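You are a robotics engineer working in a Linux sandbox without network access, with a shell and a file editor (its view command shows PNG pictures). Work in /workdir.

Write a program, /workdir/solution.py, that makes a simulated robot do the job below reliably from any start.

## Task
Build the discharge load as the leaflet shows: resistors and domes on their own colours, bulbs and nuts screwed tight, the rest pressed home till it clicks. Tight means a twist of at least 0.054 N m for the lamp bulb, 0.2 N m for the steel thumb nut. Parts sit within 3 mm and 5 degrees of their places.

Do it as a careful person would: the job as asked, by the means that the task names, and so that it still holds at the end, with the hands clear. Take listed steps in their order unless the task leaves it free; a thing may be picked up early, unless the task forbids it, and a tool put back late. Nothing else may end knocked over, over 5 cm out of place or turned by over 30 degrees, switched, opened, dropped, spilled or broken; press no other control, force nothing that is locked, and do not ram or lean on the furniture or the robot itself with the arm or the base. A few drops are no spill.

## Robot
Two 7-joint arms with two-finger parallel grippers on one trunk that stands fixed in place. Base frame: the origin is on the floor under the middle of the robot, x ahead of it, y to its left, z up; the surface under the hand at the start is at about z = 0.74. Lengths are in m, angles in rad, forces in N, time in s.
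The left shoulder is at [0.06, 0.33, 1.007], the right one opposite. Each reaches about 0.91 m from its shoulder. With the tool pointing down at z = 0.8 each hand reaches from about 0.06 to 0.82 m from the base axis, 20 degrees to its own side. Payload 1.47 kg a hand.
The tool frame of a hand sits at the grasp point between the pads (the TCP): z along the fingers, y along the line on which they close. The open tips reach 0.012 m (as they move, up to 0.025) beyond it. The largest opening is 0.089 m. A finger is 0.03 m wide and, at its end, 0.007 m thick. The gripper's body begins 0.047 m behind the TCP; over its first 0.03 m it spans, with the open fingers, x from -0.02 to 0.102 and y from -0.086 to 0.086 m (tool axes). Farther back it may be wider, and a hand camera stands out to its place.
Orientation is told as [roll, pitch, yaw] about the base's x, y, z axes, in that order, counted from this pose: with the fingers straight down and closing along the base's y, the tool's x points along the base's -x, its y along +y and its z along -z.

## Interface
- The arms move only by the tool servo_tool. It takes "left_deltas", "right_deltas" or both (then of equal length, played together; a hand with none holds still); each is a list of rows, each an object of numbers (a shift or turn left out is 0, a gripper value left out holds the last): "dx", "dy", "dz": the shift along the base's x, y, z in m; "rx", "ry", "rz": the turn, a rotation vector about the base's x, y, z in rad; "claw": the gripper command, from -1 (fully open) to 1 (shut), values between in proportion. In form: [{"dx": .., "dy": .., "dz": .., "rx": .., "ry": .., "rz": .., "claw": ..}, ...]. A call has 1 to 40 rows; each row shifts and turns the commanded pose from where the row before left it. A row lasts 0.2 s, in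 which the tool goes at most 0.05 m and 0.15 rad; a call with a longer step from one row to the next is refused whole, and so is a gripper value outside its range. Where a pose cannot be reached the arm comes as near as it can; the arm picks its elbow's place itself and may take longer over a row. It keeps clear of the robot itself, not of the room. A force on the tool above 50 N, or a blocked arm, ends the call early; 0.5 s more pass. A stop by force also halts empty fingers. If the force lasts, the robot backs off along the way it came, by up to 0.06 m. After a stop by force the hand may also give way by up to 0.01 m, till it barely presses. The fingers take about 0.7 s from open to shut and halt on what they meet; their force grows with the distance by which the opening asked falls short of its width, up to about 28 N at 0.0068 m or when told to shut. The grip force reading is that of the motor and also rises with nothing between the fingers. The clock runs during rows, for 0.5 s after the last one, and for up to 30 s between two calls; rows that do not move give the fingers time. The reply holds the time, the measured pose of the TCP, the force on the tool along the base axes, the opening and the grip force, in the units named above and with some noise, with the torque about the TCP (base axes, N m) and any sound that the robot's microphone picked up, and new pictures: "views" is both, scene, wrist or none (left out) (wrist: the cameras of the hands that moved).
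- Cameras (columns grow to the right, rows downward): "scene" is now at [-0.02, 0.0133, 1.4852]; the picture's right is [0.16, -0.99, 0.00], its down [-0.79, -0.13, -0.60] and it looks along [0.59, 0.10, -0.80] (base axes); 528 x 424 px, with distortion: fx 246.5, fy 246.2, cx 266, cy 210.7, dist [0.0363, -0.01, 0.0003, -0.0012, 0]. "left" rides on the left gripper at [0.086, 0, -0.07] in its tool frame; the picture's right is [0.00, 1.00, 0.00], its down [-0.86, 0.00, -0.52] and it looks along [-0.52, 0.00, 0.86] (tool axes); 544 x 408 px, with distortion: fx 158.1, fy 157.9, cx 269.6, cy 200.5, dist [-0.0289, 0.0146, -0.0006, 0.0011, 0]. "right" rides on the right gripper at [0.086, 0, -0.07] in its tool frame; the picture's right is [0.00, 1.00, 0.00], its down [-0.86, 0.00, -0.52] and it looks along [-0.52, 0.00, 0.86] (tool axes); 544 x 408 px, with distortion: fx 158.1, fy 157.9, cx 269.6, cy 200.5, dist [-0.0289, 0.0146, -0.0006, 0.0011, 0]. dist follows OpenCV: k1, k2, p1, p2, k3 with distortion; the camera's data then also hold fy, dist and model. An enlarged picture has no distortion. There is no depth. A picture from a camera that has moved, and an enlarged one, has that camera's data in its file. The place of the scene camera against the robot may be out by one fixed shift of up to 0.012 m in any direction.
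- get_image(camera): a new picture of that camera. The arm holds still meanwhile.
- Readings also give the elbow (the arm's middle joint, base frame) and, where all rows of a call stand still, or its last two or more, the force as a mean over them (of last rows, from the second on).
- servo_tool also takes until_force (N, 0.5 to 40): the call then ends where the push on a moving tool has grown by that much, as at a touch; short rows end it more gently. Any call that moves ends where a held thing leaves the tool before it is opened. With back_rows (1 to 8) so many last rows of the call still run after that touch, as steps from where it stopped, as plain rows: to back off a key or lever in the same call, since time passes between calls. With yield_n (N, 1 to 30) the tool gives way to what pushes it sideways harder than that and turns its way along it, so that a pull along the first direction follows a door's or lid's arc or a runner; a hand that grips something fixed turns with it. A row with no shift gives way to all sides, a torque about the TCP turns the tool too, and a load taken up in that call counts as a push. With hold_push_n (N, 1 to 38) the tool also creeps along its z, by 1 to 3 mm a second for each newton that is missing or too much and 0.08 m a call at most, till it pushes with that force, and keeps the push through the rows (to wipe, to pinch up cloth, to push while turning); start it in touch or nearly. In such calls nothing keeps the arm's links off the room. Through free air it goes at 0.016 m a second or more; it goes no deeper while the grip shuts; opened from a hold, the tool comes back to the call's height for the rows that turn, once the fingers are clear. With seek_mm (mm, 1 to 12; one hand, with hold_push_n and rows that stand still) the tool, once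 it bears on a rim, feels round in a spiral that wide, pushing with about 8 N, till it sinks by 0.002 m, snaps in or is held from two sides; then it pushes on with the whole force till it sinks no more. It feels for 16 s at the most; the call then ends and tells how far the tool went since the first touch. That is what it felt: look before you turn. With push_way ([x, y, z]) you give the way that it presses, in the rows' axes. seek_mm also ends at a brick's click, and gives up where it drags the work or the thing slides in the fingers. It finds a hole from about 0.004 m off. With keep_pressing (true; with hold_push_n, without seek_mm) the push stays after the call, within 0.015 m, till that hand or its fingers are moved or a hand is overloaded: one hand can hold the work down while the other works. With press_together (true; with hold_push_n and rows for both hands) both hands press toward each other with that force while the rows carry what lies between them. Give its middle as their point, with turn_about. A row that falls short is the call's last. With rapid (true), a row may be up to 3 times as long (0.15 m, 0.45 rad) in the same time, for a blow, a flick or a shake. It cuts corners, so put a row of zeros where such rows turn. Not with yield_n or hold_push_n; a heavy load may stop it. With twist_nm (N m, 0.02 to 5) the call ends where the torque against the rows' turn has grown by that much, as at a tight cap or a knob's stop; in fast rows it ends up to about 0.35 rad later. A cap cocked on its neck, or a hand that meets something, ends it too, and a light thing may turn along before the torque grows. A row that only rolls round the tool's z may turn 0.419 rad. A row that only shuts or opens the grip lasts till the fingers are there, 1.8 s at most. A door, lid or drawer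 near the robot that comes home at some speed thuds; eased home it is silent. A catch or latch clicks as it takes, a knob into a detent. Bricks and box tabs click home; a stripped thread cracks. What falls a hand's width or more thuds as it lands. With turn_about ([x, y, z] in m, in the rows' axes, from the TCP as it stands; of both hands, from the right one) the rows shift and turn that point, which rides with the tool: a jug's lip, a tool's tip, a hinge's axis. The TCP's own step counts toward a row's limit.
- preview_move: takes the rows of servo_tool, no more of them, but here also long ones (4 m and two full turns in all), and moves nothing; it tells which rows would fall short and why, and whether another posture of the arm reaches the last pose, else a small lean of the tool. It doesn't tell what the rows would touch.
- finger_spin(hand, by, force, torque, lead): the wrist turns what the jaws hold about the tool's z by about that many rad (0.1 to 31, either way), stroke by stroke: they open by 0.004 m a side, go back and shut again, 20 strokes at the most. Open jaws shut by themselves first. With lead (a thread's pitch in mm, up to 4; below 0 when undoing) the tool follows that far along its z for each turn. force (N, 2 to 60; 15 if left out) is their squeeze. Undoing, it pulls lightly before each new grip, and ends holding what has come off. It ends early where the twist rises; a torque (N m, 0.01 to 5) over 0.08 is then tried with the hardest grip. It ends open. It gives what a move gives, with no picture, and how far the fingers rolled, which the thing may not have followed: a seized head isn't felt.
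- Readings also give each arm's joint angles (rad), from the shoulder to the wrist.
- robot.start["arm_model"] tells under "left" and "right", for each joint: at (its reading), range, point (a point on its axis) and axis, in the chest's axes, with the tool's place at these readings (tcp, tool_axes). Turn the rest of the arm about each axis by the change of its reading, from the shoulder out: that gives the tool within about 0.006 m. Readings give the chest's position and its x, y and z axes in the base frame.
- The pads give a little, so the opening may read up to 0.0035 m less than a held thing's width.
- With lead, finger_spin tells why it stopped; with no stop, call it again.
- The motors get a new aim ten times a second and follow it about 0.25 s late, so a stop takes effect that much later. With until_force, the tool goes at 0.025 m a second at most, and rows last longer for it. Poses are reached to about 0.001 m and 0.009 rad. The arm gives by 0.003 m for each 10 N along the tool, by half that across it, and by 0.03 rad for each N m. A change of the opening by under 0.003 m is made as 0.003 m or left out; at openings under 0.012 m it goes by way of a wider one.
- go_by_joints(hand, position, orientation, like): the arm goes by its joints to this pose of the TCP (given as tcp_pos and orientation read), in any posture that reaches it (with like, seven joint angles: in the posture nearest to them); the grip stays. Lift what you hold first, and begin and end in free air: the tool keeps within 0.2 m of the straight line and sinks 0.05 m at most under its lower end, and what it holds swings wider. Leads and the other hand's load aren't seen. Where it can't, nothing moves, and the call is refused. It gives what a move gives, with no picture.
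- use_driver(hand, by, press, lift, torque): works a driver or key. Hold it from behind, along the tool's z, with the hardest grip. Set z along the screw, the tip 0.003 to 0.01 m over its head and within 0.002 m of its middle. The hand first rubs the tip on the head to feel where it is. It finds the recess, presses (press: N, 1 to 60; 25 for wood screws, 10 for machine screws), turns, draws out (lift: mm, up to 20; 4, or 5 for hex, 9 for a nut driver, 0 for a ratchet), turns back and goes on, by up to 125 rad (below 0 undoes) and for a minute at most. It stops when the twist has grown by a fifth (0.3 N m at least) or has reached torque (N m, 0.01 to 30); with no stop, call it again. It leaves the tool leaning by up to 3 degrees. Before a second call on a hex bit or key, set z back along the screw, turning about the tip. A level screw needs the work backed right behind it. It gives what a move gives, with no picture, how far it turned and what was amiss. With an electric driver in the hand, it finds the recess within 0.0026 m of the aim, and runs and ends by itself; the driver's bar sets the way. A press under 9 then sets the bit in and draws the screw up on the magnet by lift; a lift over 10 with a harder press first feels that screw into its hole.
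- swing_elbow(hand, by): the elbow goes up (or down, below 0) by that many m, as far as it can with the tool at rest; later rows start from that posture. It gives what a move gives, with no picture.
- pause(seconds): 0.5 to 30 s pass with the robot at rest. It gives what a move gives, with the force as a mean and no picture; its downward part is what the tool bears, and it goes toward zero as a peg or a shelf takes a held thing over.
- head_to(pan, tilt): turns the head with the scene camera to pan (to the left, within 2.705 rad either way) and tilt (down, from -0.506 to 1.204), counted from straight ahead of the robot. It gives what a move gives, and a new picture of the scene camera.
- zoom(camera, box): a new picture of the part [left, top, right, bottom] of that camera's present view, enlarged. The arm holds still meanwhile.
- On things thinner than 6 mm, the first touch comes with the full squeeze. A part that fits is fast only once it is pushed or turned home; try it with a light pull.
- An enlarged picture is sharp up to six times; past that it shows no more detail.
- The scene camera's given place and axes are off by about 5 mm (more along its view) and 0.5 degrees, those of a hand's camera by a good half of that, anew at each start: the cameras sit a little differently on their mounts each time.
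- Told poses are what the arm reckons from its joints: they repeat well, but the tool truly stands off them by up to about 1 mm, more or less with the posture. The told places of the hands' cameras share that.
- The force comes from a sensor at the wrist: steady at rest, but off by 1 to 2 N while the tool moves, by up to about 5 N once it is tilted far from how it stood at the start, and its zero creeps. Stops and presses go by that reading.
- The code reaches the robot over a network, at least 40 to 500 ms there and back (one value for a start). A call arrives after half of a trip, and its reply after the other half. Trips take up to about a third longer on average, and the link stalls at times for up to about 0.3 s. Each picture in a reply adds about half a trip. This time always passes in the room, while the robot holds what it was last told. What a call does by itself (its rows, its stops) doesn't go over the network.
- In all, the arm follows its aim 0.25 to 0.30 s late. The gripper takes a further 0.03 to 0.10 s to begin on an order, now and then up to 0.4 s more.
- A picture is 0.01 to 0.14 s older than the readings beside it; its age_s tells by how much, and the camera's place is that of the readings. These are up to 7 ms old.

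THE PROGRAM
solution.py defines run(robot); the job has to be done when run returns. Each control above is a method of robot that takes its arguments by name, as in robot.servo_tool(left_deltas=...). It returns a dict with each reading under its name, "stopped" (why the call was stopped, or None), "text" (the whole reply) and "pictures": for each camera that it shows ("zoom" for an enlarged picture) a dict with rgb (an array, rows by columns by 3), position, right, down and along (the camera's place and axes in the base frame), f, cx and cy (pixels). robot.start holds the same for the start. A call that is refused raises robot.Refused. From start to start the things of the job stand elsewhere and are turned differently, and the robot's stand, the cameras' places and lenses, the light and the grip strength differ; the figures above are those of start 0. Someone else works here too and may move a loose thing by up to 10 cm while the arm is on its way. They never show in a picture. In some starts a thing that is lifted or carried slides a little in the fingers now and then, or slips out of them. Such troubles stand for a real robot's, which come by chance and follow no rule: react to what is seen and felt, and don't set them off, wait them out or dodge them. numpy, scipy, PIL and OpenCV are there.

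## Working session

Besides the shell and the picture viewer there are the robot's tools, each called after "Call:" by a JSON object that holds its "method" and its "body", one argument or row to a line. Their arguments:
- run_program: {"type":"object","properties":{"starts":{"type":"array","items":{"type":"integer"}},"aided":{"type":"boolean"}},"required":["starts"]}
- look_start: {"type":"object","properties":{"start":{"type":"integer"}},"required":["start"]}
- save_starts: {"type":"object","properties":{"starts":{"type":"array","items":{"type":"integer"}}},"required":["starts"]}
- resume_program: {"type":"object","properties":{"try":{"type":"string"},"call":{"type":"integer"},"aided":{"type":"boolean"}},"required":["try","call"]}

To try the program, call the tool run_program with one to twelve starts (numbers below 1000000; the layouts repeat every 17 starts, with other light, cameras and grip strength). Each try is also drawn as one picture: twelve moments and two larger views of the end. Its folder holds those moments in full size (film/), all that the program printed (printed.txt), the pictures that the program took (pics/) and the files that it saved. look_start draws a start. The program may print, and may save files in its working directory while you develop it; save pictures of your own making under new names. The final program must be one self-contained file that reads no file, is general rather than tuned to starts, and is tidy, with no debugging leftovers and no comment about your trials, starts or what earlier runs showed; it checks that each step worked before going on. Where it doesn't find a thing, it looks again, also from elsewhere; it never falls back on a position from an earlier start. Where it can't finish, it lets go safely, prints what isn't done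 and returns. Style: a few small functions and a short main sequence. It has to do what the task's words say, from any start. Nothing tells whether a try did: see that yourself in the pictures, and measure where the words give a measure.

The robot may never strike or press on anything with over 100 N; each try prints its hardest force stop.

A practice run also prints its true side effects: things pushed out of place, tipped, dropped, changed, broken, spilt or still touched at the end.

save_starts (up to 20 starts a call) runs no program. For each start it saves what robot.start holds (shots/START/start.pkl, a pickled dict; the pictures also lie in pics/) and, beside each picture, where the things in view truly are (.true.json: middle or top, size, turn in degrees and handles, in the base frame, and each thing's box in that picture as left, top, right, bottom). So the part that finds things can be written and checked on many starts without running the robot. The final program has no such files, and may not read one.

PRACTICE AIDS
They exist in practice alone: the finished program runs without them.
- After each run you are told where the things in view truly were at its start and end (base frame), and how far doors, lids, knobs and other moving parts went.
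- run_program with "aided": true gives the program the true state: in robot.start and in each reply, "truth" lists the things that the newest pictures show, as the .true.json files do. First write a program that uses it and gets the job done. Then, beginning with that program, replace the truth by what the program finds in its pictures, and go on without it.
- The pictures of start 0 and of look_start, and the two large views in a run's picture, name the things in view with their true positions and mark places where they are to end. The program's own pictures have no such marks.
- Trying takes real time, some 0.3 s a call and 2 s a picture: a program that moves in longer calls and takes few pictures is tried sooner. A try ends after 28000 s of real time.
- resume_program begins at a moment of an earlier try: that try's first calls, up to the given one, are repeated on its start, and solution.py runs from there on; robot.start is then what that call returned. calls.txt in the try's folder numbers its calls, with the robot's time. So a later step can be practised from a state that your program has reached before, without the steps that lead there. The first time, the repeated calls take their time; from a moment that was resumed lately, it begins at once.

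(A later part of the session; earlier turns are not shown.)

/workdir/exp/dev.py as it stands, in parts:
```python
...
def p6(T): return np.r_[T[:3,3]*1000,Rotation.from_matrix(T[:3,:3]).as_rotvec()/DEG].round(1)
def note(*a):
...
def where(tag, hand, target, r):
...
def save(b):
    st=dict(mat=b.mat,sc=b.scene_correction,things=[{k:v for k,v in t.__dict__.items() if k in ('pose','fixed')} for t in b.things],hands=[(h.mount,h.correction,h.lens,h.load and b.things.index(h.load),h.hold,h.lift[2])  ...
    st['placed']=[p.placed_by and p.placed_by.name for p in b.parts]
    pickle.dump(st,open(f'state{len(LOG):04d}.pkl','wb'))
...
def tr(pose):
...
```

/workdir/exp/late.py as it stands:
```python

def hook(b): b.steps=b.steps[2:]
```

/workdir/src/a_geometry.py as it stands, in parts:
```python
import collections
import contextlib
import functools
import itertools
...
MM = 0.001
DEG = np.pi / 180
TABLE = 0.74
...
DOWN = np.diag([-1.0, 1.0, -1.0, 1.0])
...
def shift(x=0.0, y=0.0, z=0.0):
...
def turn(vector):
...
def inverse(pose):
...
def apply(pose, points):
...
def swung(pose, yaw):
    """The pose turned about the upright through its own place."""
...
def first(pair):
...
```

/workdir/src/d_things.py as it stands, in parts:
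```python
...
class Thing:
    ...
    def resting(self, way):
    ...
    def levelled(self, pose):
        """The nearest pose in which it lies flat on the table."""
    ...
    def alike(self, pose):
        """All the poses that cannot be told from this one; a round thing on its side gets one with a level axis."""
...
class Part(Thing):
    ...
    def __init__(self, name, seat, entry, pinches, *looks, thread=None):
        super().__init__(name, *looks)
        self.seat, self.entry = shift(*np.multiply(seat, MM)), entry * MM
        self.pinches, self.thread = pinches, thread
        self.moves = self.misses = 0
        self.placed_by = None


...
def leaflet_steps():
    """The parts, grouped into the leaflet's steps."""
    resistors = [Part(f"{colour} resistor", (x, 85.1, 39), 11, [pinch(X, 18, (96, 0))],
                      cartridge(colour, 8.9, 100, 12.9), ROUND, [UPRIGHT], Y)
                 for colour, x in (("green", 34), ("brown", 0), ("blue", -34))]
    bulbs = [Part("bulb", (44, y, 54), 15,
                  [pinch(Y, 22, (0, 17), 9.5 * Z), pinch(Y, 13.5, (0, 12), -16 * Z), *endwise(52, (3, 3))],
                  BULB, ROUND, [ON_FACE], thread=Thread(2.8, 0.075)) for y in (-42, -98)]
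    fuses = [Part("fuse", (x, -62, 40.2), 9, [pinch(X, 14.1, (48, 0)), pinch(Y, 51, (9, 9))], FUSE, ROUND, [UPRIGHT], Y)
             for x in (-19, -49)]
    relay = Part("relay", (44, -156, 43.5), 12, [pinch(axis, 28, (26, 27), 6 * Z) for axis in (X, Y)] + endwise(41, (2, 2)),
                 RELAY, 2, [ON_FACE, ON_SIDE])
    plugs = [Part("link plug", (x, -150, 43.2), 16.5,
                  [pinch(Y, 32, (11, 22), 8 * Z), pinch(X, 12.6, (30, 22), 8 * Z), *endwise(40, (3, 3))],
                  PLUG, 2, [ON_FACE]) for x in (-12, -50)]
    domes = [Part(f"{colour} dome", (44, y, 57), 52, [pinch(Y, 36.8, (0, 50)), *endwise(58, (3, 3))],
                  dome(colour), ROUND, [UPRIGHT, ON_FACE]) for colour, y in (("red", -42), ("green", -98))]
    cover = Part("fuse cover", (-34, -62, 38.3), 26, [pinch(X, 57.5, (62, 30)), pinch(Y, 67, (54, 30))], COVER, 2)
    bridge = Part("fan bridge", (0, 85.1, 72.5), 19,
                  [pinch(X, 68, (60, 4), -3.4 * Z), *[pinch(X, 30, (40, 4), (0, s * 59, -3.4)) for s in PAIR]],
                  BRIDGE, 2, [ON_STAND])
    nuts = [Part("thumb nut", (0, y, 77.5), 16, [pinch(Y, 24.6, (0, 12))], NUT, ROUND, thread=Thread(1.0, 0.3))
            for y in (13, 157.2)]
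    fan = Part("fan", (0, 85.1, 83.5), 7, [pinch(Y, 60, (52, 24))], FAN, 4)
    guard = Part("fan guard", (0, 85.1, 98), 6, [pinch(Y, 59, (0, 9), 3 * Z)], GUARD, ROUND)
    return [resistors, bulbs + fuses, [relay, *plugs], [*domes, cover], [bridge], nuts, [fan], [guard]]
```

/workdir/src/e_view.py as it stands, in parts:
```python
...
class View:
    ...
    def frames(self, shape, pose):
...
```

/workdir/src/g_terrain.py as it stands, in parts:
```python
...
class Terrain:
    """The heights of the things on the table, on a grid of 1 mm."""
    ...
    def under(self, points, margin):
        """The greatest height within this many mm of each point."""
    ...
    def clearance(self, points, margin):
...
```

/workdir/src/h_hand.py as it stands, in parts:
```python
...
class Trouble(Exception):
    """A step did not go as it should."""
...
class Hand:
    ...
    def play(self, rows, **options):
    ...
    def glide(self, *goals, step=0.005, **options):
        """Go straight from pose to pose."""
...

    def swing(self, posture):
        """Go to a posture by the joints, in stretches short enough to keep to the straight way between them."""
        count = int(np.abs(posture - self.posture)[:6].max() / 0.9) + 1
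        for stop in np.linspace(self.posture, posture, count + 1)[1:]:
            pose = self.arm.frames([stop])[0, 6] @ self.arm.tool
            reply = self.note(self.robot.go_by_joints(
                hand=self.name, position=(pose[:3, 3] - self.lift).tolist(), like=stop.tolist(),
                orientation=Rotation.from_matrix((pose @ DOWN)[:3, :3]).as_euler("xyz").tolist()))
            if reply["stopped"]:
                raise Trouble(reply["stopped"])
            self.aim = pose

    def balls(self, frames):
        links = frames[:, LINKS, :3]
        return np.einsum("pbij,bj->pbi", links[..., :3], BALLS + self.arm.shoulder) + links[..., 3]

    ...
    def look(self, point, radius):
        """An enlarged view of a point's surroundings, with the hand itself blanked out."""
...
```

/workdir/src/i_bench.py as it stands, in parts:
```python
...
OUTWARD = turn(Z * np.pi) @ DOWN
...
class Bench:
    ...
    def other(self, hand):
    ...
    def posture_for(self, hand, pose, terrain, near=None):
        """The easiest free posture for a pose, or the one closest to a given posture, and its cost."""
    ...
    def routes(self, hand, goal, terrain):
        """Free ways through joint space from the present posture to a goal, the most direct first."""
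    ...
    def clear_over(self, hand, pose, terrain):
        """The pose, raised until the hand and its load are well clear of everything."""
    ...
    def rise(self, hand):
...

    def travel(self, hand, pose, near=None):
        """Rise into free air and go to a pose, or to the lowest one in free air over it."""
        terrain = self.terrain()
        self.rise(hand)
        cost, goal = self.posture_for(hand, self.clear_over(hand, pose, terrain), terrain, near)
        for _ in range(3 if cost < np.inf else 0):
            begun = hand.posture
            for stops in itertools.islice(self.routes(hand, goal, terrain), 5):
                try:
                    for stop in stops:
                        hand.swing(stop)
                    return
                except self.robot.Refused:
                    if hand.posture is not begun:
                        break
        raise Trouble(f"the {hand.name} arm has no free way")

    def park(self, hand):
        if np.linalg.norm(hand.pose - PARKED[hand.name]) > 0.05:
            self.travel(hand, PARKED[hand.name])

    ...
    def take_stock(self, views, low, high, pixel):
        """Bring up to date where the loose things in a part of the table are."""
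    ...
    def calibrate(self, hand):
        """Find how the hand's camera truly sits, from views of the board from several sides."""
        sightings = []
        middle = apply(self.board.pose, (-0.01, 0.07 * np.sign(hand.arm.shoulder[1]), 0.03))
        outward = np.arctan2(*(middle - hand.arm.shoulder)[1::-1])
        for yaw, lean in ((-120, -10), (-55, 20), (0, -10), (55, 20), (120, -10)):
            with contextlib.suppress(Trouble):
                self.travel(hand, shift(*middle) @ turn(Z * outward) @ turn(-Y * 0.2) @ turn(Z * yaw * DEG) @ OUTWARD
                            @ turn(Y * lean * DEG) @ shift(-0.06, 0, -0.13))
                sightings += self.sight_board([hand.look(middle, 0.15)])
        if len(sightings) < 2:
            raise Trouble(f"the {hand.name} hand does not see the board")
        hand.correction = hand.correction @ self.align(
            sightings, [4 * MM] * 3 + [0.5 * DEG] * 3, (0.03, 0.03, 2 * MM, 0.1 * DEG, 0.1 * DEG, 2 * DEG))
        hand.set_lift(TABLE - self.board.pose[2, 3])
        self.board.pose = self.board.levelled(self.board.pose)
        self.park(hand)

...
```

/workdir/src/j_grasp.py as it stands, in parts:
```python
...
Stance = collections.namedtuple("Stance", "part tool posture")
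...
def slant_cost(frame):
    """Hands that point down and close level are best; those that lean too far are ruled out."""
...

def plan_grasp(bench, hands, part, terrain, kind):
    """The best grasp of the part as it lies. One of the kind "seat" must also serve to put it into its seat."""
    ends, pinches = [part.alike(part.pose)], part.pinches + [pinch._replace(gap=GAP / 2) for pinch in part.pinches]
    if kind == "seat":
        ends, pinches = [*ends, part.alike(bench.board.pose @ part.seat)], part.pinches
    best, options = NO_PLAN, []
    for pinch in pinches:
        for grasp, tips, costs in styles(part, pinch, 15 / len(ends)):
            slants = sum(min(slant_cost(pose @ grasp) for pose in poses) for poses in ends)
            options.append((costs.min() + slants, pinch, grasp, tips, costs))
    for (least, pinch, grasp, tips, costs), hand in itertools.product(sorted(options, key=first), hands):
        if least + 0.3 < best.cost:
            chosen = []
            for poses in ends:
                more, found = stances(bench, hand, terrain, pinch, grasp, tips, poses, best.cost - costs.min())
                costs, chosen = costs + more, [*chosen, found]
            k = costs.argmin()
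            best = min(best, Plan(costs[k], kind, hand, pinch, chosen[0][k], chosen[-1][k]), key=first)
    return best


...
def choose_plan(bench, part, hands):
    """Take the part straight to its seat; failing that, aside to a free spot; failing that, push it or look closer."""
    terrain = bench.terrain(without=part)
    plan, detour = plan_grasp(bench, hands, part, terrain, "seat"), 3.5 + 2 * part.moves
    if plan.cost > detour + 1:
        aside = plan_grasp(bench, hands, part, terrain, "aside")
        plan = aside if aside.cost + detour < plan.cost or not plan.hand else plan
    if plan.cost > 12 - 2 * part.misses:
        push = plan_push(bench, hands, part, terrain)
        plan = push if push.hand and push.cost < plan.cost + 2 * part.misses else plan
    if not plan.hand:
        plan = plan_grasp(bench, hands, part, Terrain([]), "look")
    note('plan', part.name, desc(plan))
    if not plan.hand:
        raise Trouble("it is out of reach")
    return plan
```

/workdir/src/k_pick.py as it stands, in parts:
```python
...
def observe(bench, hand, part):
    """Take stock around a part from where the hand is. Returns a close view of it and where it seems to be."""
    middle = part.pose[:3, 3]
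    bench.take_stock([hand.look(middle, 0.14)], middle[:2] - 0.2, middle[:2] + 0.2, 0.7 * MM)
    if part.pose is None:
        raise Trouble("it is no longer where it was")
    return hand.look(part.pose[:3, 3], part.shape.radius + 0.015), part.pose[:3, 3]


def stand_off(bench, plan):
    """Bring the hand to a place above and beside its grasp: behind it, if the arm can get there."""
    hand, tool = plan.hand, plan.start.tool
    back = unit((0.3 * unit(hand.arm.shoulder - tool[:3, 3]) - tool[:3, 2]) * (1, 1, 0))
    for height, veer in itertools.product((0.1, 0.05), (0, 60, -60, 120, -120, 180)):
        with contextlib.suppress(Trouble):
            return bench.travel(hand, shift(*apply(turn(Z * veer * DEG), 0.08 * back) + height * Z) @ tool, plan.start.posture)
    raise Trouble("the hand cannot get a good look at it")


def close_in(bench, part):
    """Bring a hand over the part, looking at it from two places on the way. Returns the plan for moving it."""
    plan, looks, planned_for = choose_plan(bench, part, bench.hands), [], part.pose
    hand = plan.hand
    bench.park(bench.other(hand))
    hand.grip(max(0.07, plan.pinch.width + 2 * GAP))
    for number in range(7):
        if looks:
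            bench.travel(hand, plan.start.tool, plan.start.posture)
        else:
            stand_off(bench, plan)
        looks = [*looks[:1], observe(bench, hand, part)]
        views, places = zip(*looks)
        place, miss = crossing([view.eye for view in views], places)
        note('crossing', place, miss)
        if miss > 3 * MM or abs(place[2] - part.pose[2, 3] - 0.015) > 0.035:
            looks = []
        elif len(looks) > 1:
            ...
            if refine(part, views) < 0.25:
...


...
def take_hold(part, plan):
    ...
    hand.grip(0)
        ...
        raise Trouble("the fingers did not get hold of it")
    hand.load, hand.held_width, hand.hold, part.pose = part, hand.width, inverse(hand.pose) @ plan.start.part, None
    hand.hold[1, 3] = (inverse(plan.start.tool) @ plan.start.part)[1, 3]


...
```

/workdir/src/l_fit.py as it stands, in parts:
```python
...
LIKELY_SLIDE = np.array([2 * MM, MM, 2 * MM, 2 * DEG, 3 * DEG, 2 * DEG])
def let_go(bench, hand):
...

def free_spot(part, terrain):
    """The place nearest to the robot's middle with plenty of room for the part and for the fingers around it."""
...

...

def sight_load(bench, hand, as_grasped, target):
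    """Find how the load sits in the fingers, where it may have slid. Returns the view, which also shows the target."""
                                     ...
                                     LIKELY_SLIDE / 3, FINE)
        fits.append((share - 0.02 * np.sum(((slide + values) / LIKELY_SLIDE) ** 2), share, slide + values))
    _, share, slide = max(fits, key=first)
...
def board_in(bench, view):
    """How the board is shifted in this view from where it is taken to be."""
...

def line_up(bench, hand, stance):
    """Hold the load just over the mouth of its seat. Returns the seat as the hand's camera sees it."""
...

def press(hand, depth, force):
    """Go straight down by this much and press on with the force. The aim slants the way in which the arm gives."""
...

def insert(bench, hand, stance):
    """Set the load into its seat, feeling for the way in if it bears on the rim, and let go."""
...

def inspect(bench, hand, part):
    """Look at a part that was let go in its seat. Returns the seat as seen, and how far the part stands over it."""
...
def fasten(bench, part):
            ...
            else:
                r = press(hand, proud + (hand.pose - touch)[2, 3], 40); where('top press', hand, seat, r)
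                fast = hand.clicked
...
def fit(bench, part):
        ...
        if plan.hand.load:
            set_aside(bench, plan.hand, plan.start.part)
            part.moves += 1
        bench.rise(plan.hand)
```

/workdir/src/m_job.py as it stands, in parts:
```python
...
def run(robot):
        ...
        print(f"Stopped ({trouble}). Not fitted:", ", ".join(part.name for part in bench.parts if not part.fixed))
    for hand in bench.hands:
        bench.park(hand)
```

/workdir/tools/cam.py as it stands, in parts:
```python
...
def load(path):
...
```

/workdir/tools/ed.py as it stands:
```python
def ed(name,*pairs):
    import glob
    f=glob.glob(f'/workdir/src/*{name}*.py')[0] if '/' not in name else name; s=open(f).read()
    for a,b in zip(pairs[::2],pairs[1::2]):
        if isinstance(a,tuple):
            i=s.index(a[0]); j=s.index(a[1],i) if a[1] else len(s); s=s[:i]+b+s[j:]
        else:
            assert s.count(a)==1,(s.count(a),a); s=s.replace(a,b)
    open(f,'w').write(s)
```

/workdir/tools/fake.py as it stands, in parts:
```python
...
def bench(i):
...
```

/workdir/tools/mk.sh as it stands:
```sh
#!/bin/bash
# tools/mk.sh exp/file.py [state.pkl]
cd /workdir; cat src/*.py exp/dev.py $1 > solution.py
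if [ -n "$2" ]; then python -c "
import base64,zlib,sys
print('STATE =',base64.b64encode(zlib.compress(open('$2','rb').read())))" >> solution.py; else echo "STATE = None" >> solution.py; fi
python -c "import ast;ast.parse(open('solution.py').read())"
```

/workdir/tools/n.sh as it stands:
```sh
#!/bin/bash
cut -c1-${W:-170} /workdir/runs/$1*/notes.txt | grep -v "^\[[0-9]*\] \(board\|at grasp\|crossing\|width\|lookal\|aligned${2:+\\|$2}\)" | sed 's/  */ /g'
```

```bash
cd /workdir && python - <<'E'
import sys; sys.path.insert(0,'tools')
from ed import ed
ed('h_hand',('    def swing','    def balls'),'''    def swing(self, posture, stride=0.9):
        """Go to a posture by the joints, in stretches short enough to keep to the straight way between them."""
        count = int(np.abs(posture - self.posture)[:6].max() / stride) + 1
        for stop in np.linspace(self.posture, posture, count + 1)[1:]:
            pose = self.arm.frames([stop])[0, 6] @ self.arm.tool
            try:
                reply = self.robot.go_by_joints(
                    hand=self.name, position=(pose[:3, 3] - self.lift).tolist(), like=stop.tolist(),
                    orientation=Rotation.from_matrix((pose @ DOWN)[:3, :3]).as_euler("xyz").tolist())
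                self.aim = pose
                if self.note(reply)["stopped"]:
                    raise Trouble(reply["stopped"])
            except self.robot.Refused:
                if stride < 0.2:
                    raise
                self.swing(stop, stride / 3)

''')
ed('j_grasp','''def plan_grasp(bench, hands, part, terrain, kind):
    """The best grasp of the part as it lies. One of the kind "seat" must also serve to put it into its seat."""
    ends, pinches = [part.alike(part.pose)]''','''def plan_grasp(bench, hands, part, pose, terrain, kind):
    """The best grasp of the part in this pose. One of the kind "seat" must also serve to put it into its seat."""
    ends, pinches = [part.alike(pose)]''','plan_grasp(bench, hands, part, terrain, "seat"), 3.5 + 2','plan_grasp(bench, hands, part, part.pose, terrain, "seat"), 5.5 + 2','part, terrain, "aside"','part, part.pose, terrain, "aside"','part, Terrain([]), "look"','part, part.pose, Terrain([]), "look"')
ed('l_fit',('def free_spot','def sight_load'),'''def free_spots(part, terrain):
    """A few places with plenty of room for the part and for the fingers around it, the handiest first."""
    spots = np.array([(x, y) for x in np.arange(0.33, 0.75, 0.01) for y in np.arange(-0.45, 0.4, 0.01)])
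    cramped = sum(terrain.under(spots, int(part.shape.radius / MM) + margin) > TABLE + MM for margin in (0, 5, 15, 30, 50))
    costs = np.linalg.norm(spots - (0.43, -0.05), axis=1) + 0.15 * cramped
    for _ in range(6):
        spot = spots[costs.argmin()]
        yield costs.min(), shift(*spot)
        costs += np.linalg.norm(spots - spot, axis=1) < 0.07


def ways_to_lay(bench, hand, terrain):
    """Stances that lay the load on a free spot, flat if the grasp allows, and with its top toward the robot."""
    part, skin, ways = hand.load, hand.skin(), []
    as_found = part.resting(shift(*-part.found[:3, 3]) @ part.found)

    def awkward(pose):
        tool = pose @ inverse(hand.hold)
        return slant_cost(tool) + max(0, TABLE - apply(tool, skin)[:, 2].min()) / MM + 3 * (pose is as_found)

    rest = min([as_found] + [pose for way in part.ways for pose in part.alike(part.resting(way))], key=awkward)
    for far, spot in free_spots(part, terrain):
        options = []
        for yaw in range(0, 360, 30):
            pose = spot @ swung(rest, yaw * DEG)
            cost, posture = bench.posture_for(hand, tool := pose @ inverse(hand.hold), terrain)
            if cost < np.inf and terrain.clearance(apply(tool, skin), 5).min() > -5 * MM:
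                options.append((cost + 3 * far + 2 * pose[0, 2], Stance(pose, tool, posture)))
        ways += [(cost + rank, stance) for rank, (cost, stance) in enumerate(sorted(options, key=first))]
    return [stance for _, stance in sorted(ways, key=first)[:12]]


def set_aside(bench, hand):
    """Lay the load down where a new grasp can take it to its seat."""
    part, terrain, options = hand.load, bench.terrain(), []
    for stance in ways_to_lay(bench, hand, terrain):
        options.append((plan_grasp(bench, bench.hands, part, stance.part, terrain, "seat").cost, stance))
        if len(options) > 2 and min(options, key=first)[0] < 5.5:
            break
    note('aside', [(round(c,1), p6(s.part)[:2].round().tolist()) for c, s in options])
    for _, stance in sorted(options, key=first):
        if bench.reaches(hand, stance.tool, stance.posture):
            hand.glide(stance.tool, shift(z=-0.025) @ stance.tool, step=3 * MM, until_force=4)
            let_go(bench, hand)
            part.pose, part.moves = part.levelled(part.pose), part.moves + 1
            return
    raise Trouble("there is no place to put it down")


''','share - 0.02 * np.sum(((slide + values) / LIKELY_SLIDE) ** 2)','share - 0.12 * any(slide) - 0.02 * np.sum(((slide + values) / LIKELY_SLIDE) ** 2)',
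('def line_up','def press'),'''def line_up(bench, hand, stance, as_grasped):
    """Hold the load just over the mouth of its seat. Returns the hand's pose that would put it fully in."""
    bench.travel(hand, stance.tool, stance.posture)
    for _ in range(5):
        goal = board_in(bench, sight_load(bench, hand, as_grasped, stance.part)) @ stance.part @ inverse(hand.hold)
        over = shift(z=hand.load.entry + 5 * MM) @ goal
        off = np.linalg.norm((over - hand.pose) * (0.03, 0.03, 0.03, 1))
        hand.glide(over, until_force=8)
        if off < 4 * MM:
            return goal
    raise Trouble("it cannot be lined up with its seat")


''',('def insert','def inspect'),'''def feel_in(hand, goal):
    """Lower the load toward its goal, feeling round if it bears on the rim. Tells whether it has entered."""
    entry, hand.clicked = hand.load.entry, False; seat = goal @ hand.hold
    r = hand.glide(shift(z=entry + 3 * MM) @ goal, shift(z=-3 * MM) @ goal, step=2 * MM, until_force=4); where('touch', hand, seat, r)
    if (hand.pose - goal)[2, 3] < entry - 4 * MM:
        return True
    felt = hand.play([{}] * 3, hold_push_n=8, push_way=[0, 0, -1], seek_mm=3); where('seek', hand, seat, felt)
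    return hand.clicked or "sank" in str(felt["stopped"]) and np.linalg.norm((hand.pose - goal)[:2, 3]) < 5 * MM


def insert(bench, hand, stance):
    """Set the load into its seat and let go. After a miss, aim to either side along the pads, where sight is least sure."""
    part, as_grasped = hand.load, hand.hold
    for aside in (0, 2.5 * MM, -2.5 * MM):
        goal = shift(*aside * np.cross(stance.tool[:3, 1], Z)) @ line_up(bench, hand, stance, as_grasped); save(bench)
        if feel_in(hand, goal):
            if not part.thread:
                r = press(hand, (hand.pose - goal)[2, 3], 20); where('press', hand, goal @ hand.hold, r)
            let_go(bench, hand)
            part.placed_by = hand
            return
    raise Trouble("it does not go into its seat")


''','''            set_aside(bench, plan.hand, plan.start.part)
            part.moves += 1
''','''            set_aside(bench, plan.hand)
''','[2, 3], 40); where','[2, 3], 32 + 6 * tries); where')
ed('k_pick','''    hand.load, hand.held_width, hand.hold, part.pose = part, hand.width, inverse(hand.pose) @ plan.start.part, None
''','''    hand.load, hand.held_width, hand.hold = part, hand.width, inverse(hand.pose) @ plan.start.part
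    part.pose, part.found = None, plan.start.part
''','''        with contextlib.suppress(Trouble):
            return bench.travel(hand, shift(*apply(turn(Z * veer * DEG), 0.08 * back) + height * Z) @ tool, plan.start.posture)
''','''        if bench.reaches(hand, shift(*apply(turn(Z * veer * DEG), 0.08 * back) + height * Z) @ tool, plan.start.posture):
            return
''')
ed('d_things','self.placed_by = None','self.found = self.placed_by = None','(x, -62, 40.2), 9,','(x, -62, 40.2), 11,')
ed('i_bench',('    def travel','    def park'),'''    def reaches(self, hand, pose, near=None):
        """Rise into free air and go to a pose, or to the lowest one in free air over it. Tells whether it got there."""
        terrain = self.terrain()
        self.rise(hand)
        cost, goal = self.posture_for(hand, self.clear_over(hand, pose, terrain), terrain, near)
        for _ in range(3 if cost < np.inf else 0):
            begun = hand.posture
            for stops in itertools.islice(self.routes(hand, goal, terrain), 5):
                try:
                    for stop in stops:
                        hand.swing(stop)
                    return True
                except self.robot.Refused:
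                    if hand.posture is not begun:
                        break
        note('NO WAY', cost, p6(pose))
        return False

    def travel(self, hand, pose, near=None):
        if not self.reaches(hand, pose, near):
            raise Trouble(f"the {hand.name} arm has no free way")

''',('            with contextlib.suppress(Trouble):\n                self.travel(hand, shift(*middle)','                sightings +='),'''            if self.reaches(hand, shift(*middle) @ turn(Z * outward) @ turn(-Y * 0.2) @ turn(Z * yaw * DEG) @ OUTWARD
                            @ turn(Y * lean * DEG) @ shift(-0.06, 0, -0.13)):
''')
ed('m_job',('            with contextlib','                bench.take_stock([hand'),'''            bench.park(bench.other(hand))
            if bench.reaches(hand, shift(x, y, TABLE + 0.17) @ turn(-Y * 0.3) @ OUTWARD):
''','''                if part.pose is None:
                    search''','''                for hand in bench.hands:
                    if hand.load:
                        set_aside(bench, hand)
                if part.pose is None:
                    search''')
ed('a_geo','import contextlib\n','')
ed('exp/dev.py',"('pose','fixed')","('pose','fixed','found')")
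E
grep -n contextlib src/*; printf '\ndef hook(b): b.steps=b.steps[3:]\n' > exp/late.py; tools/mk.sh exp/late.py
```

```text
(no output)
```

Call:
{"method": "run_program", "body": {
  "starts": [51,58],
  "aided": true
}}

```text
start 51: the program ran to its end; ended at 331 s after 196 calls; force stops 0; side effects: none; picture: runs/016_start51/film.png
truly, at the start (base frame, m): fan bridge middle [0.705, 0.384, 0.761], turned -73.0 degrees; green power resistor middle [0.469, 0.224, 0.749], turned 99.0 degrees; brown power resistor middle [0.422, 0.37, 0.749], turned 23.0 degrees; blue power resistor middle [0.431, 0.445, 0.749], turned 170.0 degrees; cooling fan middle [0.539, 0.605, 0.752], turned -41.0 degrees; fan guard middle [0.678, 0.549, 0.748], turned 71.0 degrees; cartridge fuse middle [0.46, 0.029, 0.747], turned -170.0 degrees; lamp bulb middle [0.406, -0.041, 0.751], turned -87.0 degrees; red lamp dome middle [0.709, -0.192, 0.758], turned -90.0 degrees; link plug middle [0.329, -0.008, 0.746], turned -34.0 degrees; steel thumb nut middle [0.746, -0.063, 0.746], turned -144.0 degrees; cartridge fuse middle [0.488, -0.06, 0.747], turned 38.0 degrees; lamp bulb middle [0.891, -0.185, 0.751], turned -157.0 degrees; green lamp dome middle [0.452, -0.313, 0.758], turned -88.0 degrees; link plug middle [0.424, -0.138, 0.746], turned 75.0 degrees; steel thumb nut middle [0.623, -0.36, 0.746], turned -1.0 degrees
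truly, at the end (base frame, m): fan bridge middle [0.705, 0.384, 0.761], turned -73.0 degrees; green power resistor middle [0.469, 0.224, 0.749], turned 99.0 degrees; brown power resistor middle [0.422, 0.37, 0.749], turned 23.0 degrees; blue power resistor middle [0.431, 0.445, 0.749], turned 170.0 degrees; cooling fan middle [0.539, 0.605, 0.752], turned -41.0 degrees; fan guard middle [0.678, 0.549, 0.748], turned 71.0 degrees; cartridge fuse middle [0.46, 0.029, 0.747], turned -170.0 degrees; lamp bulb middle [0.406, -0.041, 0.751], turned -87.0 degrees; red lamp dome middle [0.647, 0.095, 0.797], turned -135.0 degrees; link plug middle [0.329, -0.008, 0.746], turned -34.0 degrees; steel thumb nut middle [0.746, -0.063, 0.746], turned -144.0 degrees; cartridge fuse middle [0.488, -0.06, 0.747], turned 38.0 degrees; lamp bulb middle [0.891, -0.185, 0.751], turned -157.0 degrees; green lamp dome middle [0.647, 0.039, 0.797], turned -135.0 degrees; link plug middle [0.424, -0.138, 0.746], turned 75.0 degrees; steel thumb nut middle [0.623, -0.36, 0.746], turned -1.0 degrees
Stopped (red dome: the hand cannot get at it from above). Not fitted: green resistor, brown resistor, blue resistor, bulb, bulb, fuse, fuse, relay, link plug, link plug, red dome, fan bridge, thumb nut, thumb nut, fan, fan guard

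start 58: the program ran to its end; ended at 832 s after 323 calls; force stops 0; side effects: none; picture: runs/016_start58/film.png
truly, at the start (base frame, m): fan bridge middle [0.811, 0.34, 0.761], turned -58.0 degrees; green power resistor middle [0.464, 0.031, 0.749], turned -100.0 degrees; brown power resistor middle [0.435, 0.198, 0.749], turned 57.0 degrees; blue power resistor middle [0.454, 0.487, 0.749], turned -74.0 degrees; cooling fan middle [0.679, 0.561, 0.752], turned 41.0 degrees; fan guard middle [0.551, 0.439, 0.748], turned 145.0 degrees; cartridge fuse middle [0.56, -0.433, 0.747], turned 121.0 degrees; lamp bulb middle [0.658, -0.317, 0.751], turned 11.0 degrees; red lamp dome middle [0.421, -0.324, 0.758], turned 123.0 degrees; link plug middle [0.69, -0.359, 0.746], turned 75.0 degrees; steel thumb nut middle [0.725, 0.054, 0.746], turned 153.0 degrees; cartridge fuse middle [0.68, -0.301, 0.747], turned 85.0 degrees; lamp bulb middle [0.425, -0.124, 0.751], turned -106.0 degrees; green lamp dome middle [0.351, -0.11, 0.758], turned 143.0 degrees; link plug middle [0.399, -0.247, 0.746], turned 167.0 degrees; steel thumb nut middle [0.679, -0.414, 0.746], turned 79.0 degrees
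truly, at the end (base frame, m): fan bridge middle [0.602, 0.122, 0.812], turned -90.0 degrees; green power resistor middle [0.464, 0.031, 0.749], turned -100.0 degrees; brown power resistor middle [0.435, 0.198, 0.749], turned 57.0 degrees; blue power resistor middle [0.454, 0.487, 0.749], turned -74.0 degrees; cooling fan middle [0.679, 0.561, 0.752], turned 41.0 degrees; fan guard middle [0.551, 0.439, 0.748], turned 145.0 degrees; cartridge fuse middle [0.56, -0.433, 0.747], turned 121.0 degrees; lamp bulb middle [0.658, -0.317, 0.751], turned 11.0 degrees; red lamp dome middle [0.647, -0.005, 0.797], turned 106.0 degrees; link plug middle [0.69, -0.359, 0.746], turned 75.0 degrees; steel thumb nut middle [0.603, 0.194, 0.824], turned 178.0 degrees; cartridge fuse middle [0.68, -0.301, 0.747], turned 85.0 degrees; lamp bulb middle [0.425, -0.124, 0.751], turned -106.0 degrees; green lamp dome middle [0.647, -0.061, 0.797], turned -166.0 degrees; link plug middle [0.399, -0.247, 0.746], turned 167.0 degrees; steel thumb nut middle [0.603, 0.05, 0.818], turned 89.0 degrees
Stopped (thumb nut: the hand cannot get at it from above). Not fitted: green resistor, brown resistor, blue resistor, bulb, bulb, fuse, fuse, relay, link plug, link plug, thumb nut, fan, fan guard
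```

```bash
cd /workdir; tools/n.sh 016_start51 | head -120
```

```text
[63] lost ['stand']
[63] ===== red dome 10
[63] plan red dome seat 3.6 r w37+3.0 tilt -23/68 skew 0.00 hold [-0. 0. 15.]
[75] refined red dome [ 710. -192.6 759.6 70. -66.7 67.7] [0.86 0.82]
[75] plan red dome seat 2.7 r w37+3.0 tilt -29/60 skew -0.00 hold [ 0. 0. 15.]
[82] refined red dome [ 709.8 -193.1 759.1 69.5 -67.3 67.6] [0.72 0.7 ]
[92] inhand [ 2.3 0.5 -0.2 -0.2 -0.1 -0.2] 0.7984 0.652 TRUE p dome d=[ 0.3 1.3 -1.1] tilt 1 yaw -135.0 own 1
[95] inhand [ 2.6 0.6 -0.2 -0.2 -0.2 -0.3] 0.6891 0.5332 TRUE p dome d=[ 0.1 1.4 -1.4] tilt 1 yaw -135.0 own 0
[97] touch [ 0.3 0.3 3.1 -0. 0. -0.1] [0. 0.7 0.8] [-0.05 -0.02 -0.06] 0.0368 |
[98] heard: servo_tool snap
[98] press [-0.7 -0.3 1.6 1. -1.6 -0.1] [0.1 0.4 0.7] [ 0. -0.07 -0.06] 0.0368 | heard=snap
[100] TROUBLE the hand cannot get at it from above
[100] ===== green dome 11
[100] plan green dome seat 2.7 r w37+3.0 tilt -45/45 skew 0.00 hold [ 4. 0. 15.]
[114] refined green dome [ 452.1 -313.5 759.4 66.7 70.8 -69.4] [0.8 0.77]
[114] plan green dome seat 2.6 r w37+3.0 tilt -37/53 skew 0.00 hold [ 0. 0. 15.]
[122] refined green dome [ 451.9 -314.4 759. 67.3 70.3 -69.1] [0.81 0.78]
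[122] plan green dome seat 2.6 r w37+3.0 tilt -37/53 skew 0.00 hold [ 0. -0. 15.]
[132] inhand [ 0.4 0.2 0.1 0.2 -0.2 0.3] 0.8636 0.8636 TRUE p dome d=[ 0.2 1. -0.6] tilt 1 yaw -135.0 own 0
[135] inhand [ 0.3 0.3 0.1 0.3 -0.2 0.4] 0.8568 0.8568 TRUE p dome d=[ 0.5 0.5 -0.7] tilt 0 yaw -135.0 own 0
[137] touch [-0.1 0.6 1.9 0. -0.1 0.1] [0.1 0.3 0.8] [-0.03 0.01 -0.01] 0.0368 |
[138] heard: servo_tool snap
[138] press [-0.8 0.1 0.5 1.4 -1.4 0.2] [-0.1 0.4 0.3] [ 0.01 -0.03 -0.04] 0.0368 | heard=snap
[147] inspect [ 0. 0.1 0.4 -0.3 -0.8 0.1] 0.7375 TRUE p dome d=[-0.2 0.9 -0.7] tilt 0 yaw -135.0 own 1
[149] above [ -0.5 -0.2 -0.2 -0.1 -0. -135. ] [ 0.1 -0.1 -0.4] [0.01 0.01 0. ] 0.0188 |
[150] top press [ -1.3 1.2 -0.2 2.8 0.6 -134.9] [ 0. -1. 0.9] [0.03 0.06 0.02] 0.0184 |
[154] inspect [-0. 0.1 0.2 -0. -0.6 -0.1] 0.7017 TRUE p dome d=[-0.1 1.2 -0.3] tilt 0 yaw -135.0 own 1
[154] ===== fuse cover 12
[154] plan fuse cover seat 0.8 r w67+3.0 tilt 8/8 skew 0.00 hold [ 0. 0. 22.]
[165] refined fuse cover [ 746.1 -303.8 755.8 -0.1 1.3 60.5] [0.88 0.86]
[165] plan fuse cover seat 0.9 r w67+3.0 tilt 6/8 skew -0.01 hold [ 0. 0. 22.]
[174] inhand [ 0.2 0.5 0.2 -0.2 2. 0.1] 0.8877 0.8877 TRUE p dome d=[ 77.3 21.8 -36.4] tilt 0 yaw -135.0 own 2
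[177] inhand [ 0. 0.4 0.4 -0.2 2. 0.2] 0.836 0.836 TRUE p dome d=[ 77.5 20.8 -12.6] tilt 0 yaw -135.0 own 0
[179] touch [-0.3 0.5 0.4 0.1 -0.2 0. ] [-0.1 -0.1 0.9] [-0.03 0.02 0.01] 0.0668 |
[180] heard: servo_tool snap
[180] press [-0.7 0.4 -1.1 0.4 -1. -0. ] [-1.1 -0.9 1.5] [ 0.1 -0.15 0.02] 0.0668 | heard=snap
[186] inspect [ 0. 0.1 -0.8 -0.7 0.1 0.1] 0.8644 TRUE p dome d=[77.5 20.8 19.2] tilt 0 yaw -135.0 own 1
[188] above [-0.3 -0.1 -1. 0. -0.1 0.2] [ 0. -0.1 0.3] [0. 0. 0.01] 0.0392 |
[189] top press [-2.4 -0.9 -1.9 0.4 -0.5 0.3] [-2.5 -0.9 4.2] [-0.09 0.24 -0.02] 0.0476 |
[193] inspect [-0.1 0. -0.8 -0.7 -0.1 0.2] 0.878 TRUE p dome d=[77.5 20.8 19.1] tilt 0 yaw -135.0 own 1
[193] ===== red dome 10
[193] TROUBLE the hand cannot get at it from above
[193] ===== red dome 10
[193] TROUBLE the hand cannot get at it from above
[193] ===== red dome 10
[193] TROUBLE the hand cannot get at it from above
[193] ===== red dome 10
[193] TROUBLE the hand cannot get at it from above
[193] ===== red dome 10
[193] TROUBLE the hand cannot get at it from above
[193] ===== red dome 10
[193] TROUBLE the hand cannot get at it from above
[193] ===== red dome 10
[193] TROUBLE the hand cannot get at it from above
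[196] real time 255.9869 in calls 216.4721
```

```bash
cd /workdir && tools/n.sh 016_start58 | sed -n '/fan bridge/,$p' | head -90; cd runs/016_start58; ls v*.jpg | tr '\n' ' '
```

```text
[188] ===== fan bridge 13
[188] plan fan bridge seat 2.0 l w68+3.0 tilt -30/-30 skew 0.02 hold [-2. 0. 8.]
[203] refined fan bridge [811.6 339.9 762. -0.3 -0.1 31.9] [0.15 0.54 0.18 0.16 0.13 0.12 0.17 0.18 0.14 0.17]
[203] plan fan bridge seat 1.4 l w68+3.0 tilt 23/23 skew 0.00 hold [ 1. -0. 7.]
[210] refined fan bridge [811.5 340.1 762.3 -0.2 0.2 31.9] [0.21 0.54 0.34 0.25 0.29 0.18 0.34 0.23 0.27 0.2 ]
[219] inhand [-0.4 -0.7 -0.4 0.2 0.2 -0.2] 0.4032 0.4032 TRUE bridge d=[-0.5 -1.1 -0.4] tilt 1 yaw -90.0 own 0
[222] inhand [-0.3 -0.6 -0.2 0.2 -0. -0.1] 0.4612 0.4612 TRUE bridge d=[-1. -0.7 -0.1] tilt 0 yaw -90.0 own 0
[224] touch [-0. -0.1 0.5 -0.2 -0.3 -0.4] [ 0. -1. -0.8] [ 0.02 0.05 -0.02] 0.068 |
[225] press [ 0.4 -0.4 0.8 -0.3 -0.3 0. ] [-0.2 -0.4 0. ] [-0.11 0.05 -0.03] 0.068 |
[231] inspect [ 0.4 -0.1 0.5 0. -0.5 -0.2] 0.5003 TRUE bridge d=[-0.1 -0.5 -1. ] tilt 0 yaw -90.0 own 0
[233] above [ 0.2 -0.2 -0. 0.2 -0.3 179.8] [ 0.5 -0.1 -0.3] [0.01 0.08 0. ] 0.0505 |
[234] top press [ -1.9 0.6 -6. -0. -0.3 179.9] [ 0.8 -0.2 2.5] [-0.02 0.11 0. ] 0.0512 |
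[238] inspect [ 0.4 -0.1 0.5 -0.1 -0.3 -0.2] 0.4945 TRUE bridge d=[-0.3 -0.3 -1.2] tilt 0 yaw -90.0 own 0
[240] above [ -0.6 0.3 -1.7 -0.3 0.1 -180. ] [0.3 0.2 0. ] [-0.04 0.06 0.02] 0.0505 |
[241] top press [ -2. 1. -8.7 3.2 -0.2 -179.9] [ 0.2 -0.1 3.8] [0.12 0.05 0. ] 0.0505 |
[245] inspect [-0.7 -0.2 1. -0.1 0.9 -0.1] 0.4652 TRUE bridge d=[-1. -0.6 -1.6] tilt 0 yaw -90.0 own 1
[245] ===== thumb nut 14
[245] plan thumb nut aside 1.3 r w25+3.0 tilt 0/0 skew 0.00 hold [ 4. 0. 20.]
[259] refined thumb nut [ 679.5 -413.9 746.4 -0. 0. -3.9] [0.73 0.7 ]
[259] plan thumb nut seat 1.7 r w25+3.0 tilt -0/0 skew 0.00 hold [ 4. 0. 22.]
[268] inhand [ 0.2 0. 0.3 0. 0.2 -0. ] 0.4682 0.4682 TRUE mb nut d=[-0.3 -0.6 0.3] tilt 0 yaw 113.0 own 0
[271] inhand [ 0.2 0. 0.3 -0. 0.2 -0. ] 0.4407 0.4407 TRUE mb nut d=[-1.1 -0.3 0.9] tilt 0 yaw 113.0 own 0
[273] touch [-0.1 0.1 7.3 0.3 -0.2 -0.2] [ 0.1 -0.3 -0.3] [0.03 0.01 0.01] 0.0248 |
[279] inspect [ 0. -0. 7.1 0.1 -0.2 0. ] 0.6626 TRUE mb nut d=[-0.6 -0.4 -0.1] tilt 0 yaw 110.0 own 0
[281] above [ 0.5 0.4 7.7 0.1 0. -150.1] [ 0.2 -0.4 -0.3] [0.05 0.03 0. ] 0.0385 |
[282] spin [0.6035 0.0499 0.8417] 18.675 7
[283] spin [0.6034 0.0504 0.8379] 15.533 6
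[284] stopped: finger_spin the twist at the wrist rose to the torque asked for
[284] spin [0.6032 0.0501 0.8371] 3.176 4
[285] stopped: finger_spin the twist at the wrist rose to the torque asked for
[285] spin [0.6041 0.0504 0.8371] 2.845 6
[286] stopped: finger_spin the twist at the wrist rose to the torque asked for
[286] spin [0.6036 0.0503 0.837 ] 2.653 4
[287] stopped: finger_spin the twist at the wrist rose to the torque asked for
[287] spin [0.6036 0.0503 0.837 ] 3.002 5
[288] stopped: finger_spin the twist at the wrist rose to the torque asked for
[288] spin [0.6036 0.0502 0.837 ] 0.367 2
[292] inspect [ 0. -0.1 1.3 0.1 -0.3 0. ] 0.7052 TRUE mb nut d=[-0.7 -0.5 -0.5] tilt 0 yaw 89.0 own 0
[292] ===== thumb nut 15
[292] plan thumb nut seat 3.3 r w25+3.0 tilt 15/15 skew 0.00 hold [-8. 0. 23.]
[305] refined thumb nut [725.7 54.8 746.5 -0.1 -0.1 -10.3] [0.8 0.77]
[305] plan thumb nut seat 3.3 r w25+3.0 tilt 15/15 skew 0.00 hold [-8. 0. 23.]
[314] inhand [-0.1 0.1 -0.1 0.1 0.1 0. ] 0.5956 0.5956 TRUE mb nut d=[-1.1 -0.9 -0.1] tilt 1 yaw 178.0 own 0
[317] inhand [-0.2 -0. -0.1 -0. 0.1 0. ] 0.5284 0.5284 TRUE mb nut d=[-0.6 -0.7 -0.1] tilt 1 yaw 178.0 own 0
[319] touch [-0.2 -0.3 7. -0.2 -0. 0.1] [0.2 0.2 0.3] [ 0. 0.02 -0.01] 0.0245 |
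[321] TROUBLE the hand cannot get at it from above
[321] ===== thumb nut 15
[321] TROUBLE the hand cannot get at it from above
[321] ===== thumb nut 15
[321] TROUBLE the hand cannot get at it from above
[321] ===== thumb nut 15
[321] TROUBLE the hand cannot get at it from above
[321] ===== thumb nut 15
[321] TROUBLE the hand cannot get at it from above
[321] ===== thumb nut 15
[321] TROUBLE the hand cannot get at it from above
[321] ===== thumb nut 15
[321] TROUBLE the hand cannot get at it from above
[321] ===== thumb nut 15
[321] TROUBLE the hand cannot get at it from above
[323] real time 691.6258 in calls 633.3732
v0074.jpg v0083.jpg v0086.jpg v0095.jpg v0102.jpg v0115.jpg v0125.jpg v0128.jpg v0139.jpg v0146.jpg v0160.jpg v0169.jpg v0172.jpg v0181.jpg v0188.jpg v0203.jpg v0210.jpg v0219.jpg v0222.jpg v0231.jpg v0238.jpg v0245.jpg v0259.jpg v0268.jpg v0271.jpg v0279.jpg v0292.jpg v0305.jpg v0314.jpg v0317.jpg 
```

```bash
cd /workdir && cat > exp/e7.py <<'E'

def hook(b):
    part=b.parts[14]; h=b.hands[1]; seat=b.board.pose@part.seat
    def chk(tag):
        h.look(seat[:3,3],0.03); note(tag,tr(seat),h.pose[:3,3],h.torque)
    chk('start')
    for tq in (0.1,0.1,0.1,0.1,0.2,0.2,0.26,0.26,0.3,0.3,0.36,0.45,0.6):
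        r=h.note(b.robot.finger_spin(hand=h.name,by=31,torque=tq,lead=1.0,force=40)); chk(f"{tq} rolled {r['fingers rolled']} {r['strokes']}")
    b.steps=[]; b.hands=[]
E
tools/mk.sh exp/e7.py runs/016_start58/state0279.pkl
```

```text
(no output)
```

Call:
{"method": "resume_program", "body": {
  "try": "016_start58",
  "call": 281,
  "aided": true
}}

```text
start 58: the program ran to its end; ended at 1053 s after 43 calls; force stops 0; side effects: none; picture: runs/017_start58/film.png
truly, at the start (base frame, m): fan bridge middle [0.811, 0.34, 0.761], turned -58.0 degrees; green power resistor middle [0.464, 0.031, 0.749], turned -100.0 degrees; brown power resistor middle [0.435, 0.198, 0.749], turned 57.0 degrees; blue power resistor middle [0.454, 0.487, 0.749], turned -74.0 degrees; cooling fan middle [0.679, 0.561, 0.752], turned 41.0 degrees; fan guard middle [0.551, 0.439, 0.748], turned 145.0 degrees; cartridge fuse middle [0.56, -0.433, 0.747], turned 121.0 degrees; lamp bulb middle [0.658, -0.317, 0.751], turned 11.0 degrees; red lamp dome middle [0.421, -0.324, 0.758], turned 123.0 degrees; link plug middle [0.69, -0.359, 0.746], turned 75.0 degrees; steel thumb nut middle [0.725, 0.054, 0.746], turned 153.0 degrees; cartridge fuse middle [0.68, -0.301, 0.747], turned 85.0 degrees; lamp bulb middle [0.425, -0.124, 0.751], turned -106.0 degrees; green lamp dome middle [0.351, -0.11, 0.758], turned 143.0 degrees; link plug middle [0.399, -0.247, 0.746], turned 167.0 degrees; steel thumb nut middle [0.679, -0.414, 0.746], turned 79.0 degrees
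truly, at the end (base frame, m): fan bridge middle [0.603, 0.122, 0.812], turned -90.0 degrees; green power resistor middle [0.464, 0.031, 0.749], turned -100.0 degrees; brown power resistor middle [0.435, 0.198, 0.749], turned 57.0 degrees; blue power resistor middle [0.454, 0.487, 0.749], turned -74.0 degrees; cooling fan middle [0.679, 0.561, 0.752], turned 41.0 degrees; fan guard middle [0.551, 0.439, 0.748], turned 145.0 degrees; red lamp dome middle [0.647, -0.005, 0.797], turned 106.0 degrees; steel thumb nut middle [0.725, 0.054, 0.746], turned 153.0 degrees; cartridge fuse middle [0.68, -0.301, 0.747], turned 85.0 degrees; lamp bulb middle [0.425, -0.124, 0.751], turned -106.0 degrees; green lamp dome middle [0.647, -0.061, 0.797], turned -166.0 degrees; link plug middle [0.399, -0.247, 0.746], turned 167.0 degrees; steel thumb nut middle [0.603, 0.05, 0.818], turned 72.0 degrees; plug-in relay middle [0.744, -0.395, 0.754], turned -32.0 degrees; fuse cover middle [0.569, -0.025, 0.778], turned -90.0 degrees; load leaflet middle [0.887, 0.004, 0.873], turned -92.0 degrees
```

```bash
cd /workdir; ls runs | tail -2; W=240 tools/n.sh 017
```

```text
016_start58
017_start58
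[2] lost ['stand']
[4] start TRUE mb nut d=[-1.4 -0.7 6.5] tilt 0 yaw 110.0 own 0 [0.604 0.0508 0.8452] [0.02 0. 0.01]
[7] 0.1 rolled 18.675 7 TRUE mb nut d=[-1.4 -0.7 3.5] tilt 0 yaw 117.0 own 0 [0.6034 0.0502 0.8418] [-0.01 -0.02 0.01]
[10] 0.1 rolled 15.533 6 TRUE mb nut d=[-1.4 -0.7 1.5] tilt 0 yaw -56.0 own 0 [0.6024 0.0503 0.8391] [0. 0.04 0. ]
[11] stopped: finger_spin the twist at the wrist rose to the torque asked for
[13] 0.1 rolled 2.304 3 TRUE mb nut d=[-1.4 -0.7 0.5] tilt 0 yaw 123.0 own 0 [0.6028 0.0497 0.8383] [0. 0.05 0.01]
[14] stopped: finger_spin the twist at the wrist rose to the torque asked for
[16] 0.1 rolled 0.0 2 TRUE mb nut d=[-1.4 -0.7 0.5] tilt 0 yaw 122.0 own 0 [0.6028 0.0497 0.8381] [0.01 0.04 0. ]
[17] stopped: finger_spin the twist at the wrist rose to the torque asked for
[19] 0.2 rolled 0.017 2 TRUE mb nut d=[-1.4 -0.7 0.5] tilt 0 yaw 117.0 own 0 [0.603 0.0496 0.8376] [-0.02 0.04 0.01]
[20] stopped: finger_spin the twist at the wrist rose to the torque asked for
[22] 0.2 rolled 0.017 2 TRUE mb nut d=[-1.4 -0.7 0.5] tilt 0 yaw 114.0 own 0 [0.6031 0.0496 0.8374] [-0.03 0.02 0. ]
[23] stopped: finger_spin the twist at the wrist rose to the torque asked for
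[25] 0.26 rolled 0.017 2 TRUE mb nut d=[-1.4 -0.7 0.5] tilt 0 yaw 110.0 own 0 [0.6031 0.0496 0.8372] [-0.05 0.04 0.01]
[26] stopped: finger_spin the twist at the wrist rose to the torque asked for
[28] 0.26 rolled 0.925 4 TRUE mb nut d=[-1.4 -0.7 0.5] tilt 0 yaw 106.0 own 0 [0.6026 0.0499 0.8371] [-0.02 0.02 0. ]
[31] 0.3 rolled 7.959 9 TRUE mb nut d=[-1.4 -0.7 0.5] tilt 0 yaw 87.0 own 0 [0.6031 0.0498 0.8371] [-0.01 0.01 0. ]
[32] stopped: finger_spin the twist at the wrist rose to the torque asked for
[34] 0.3 rolled 0.017 2 TRUE mb nut d=[-1.4 -0.7 0.5] tilt 0 yaw 87.0 own 0 [0.6033 0.0496 0.8371] [-0.01 -0.02 0.01]
[37] 0.36 rolled 9.739 8 TRUE mb nut d=[-1.4 -0.7 0.5] tilt 0 yaw 81.0 own 0 [0.6044 0.0507 0.8367] [ 0.02 -0.02 0. ]
[40] 0.45 rolled 12.217 7 TRUE mb nut d=[-1.4 -0.7 0.5] tilt 0 yaw 77.0 own 0 [0.6037 0.0495 0.8366] [0. 0.02 0. ]
[43] 0.6 rolled 15.533 6 TRUE mb nut d=[-1.4 -0.7 0.5] tilt 0 yaw 72.0 own 0 [0.6039 0.0508 0.837 ] [0.02 0. 0. ]
[43] real time 672.5007 in calls 672.2385
```

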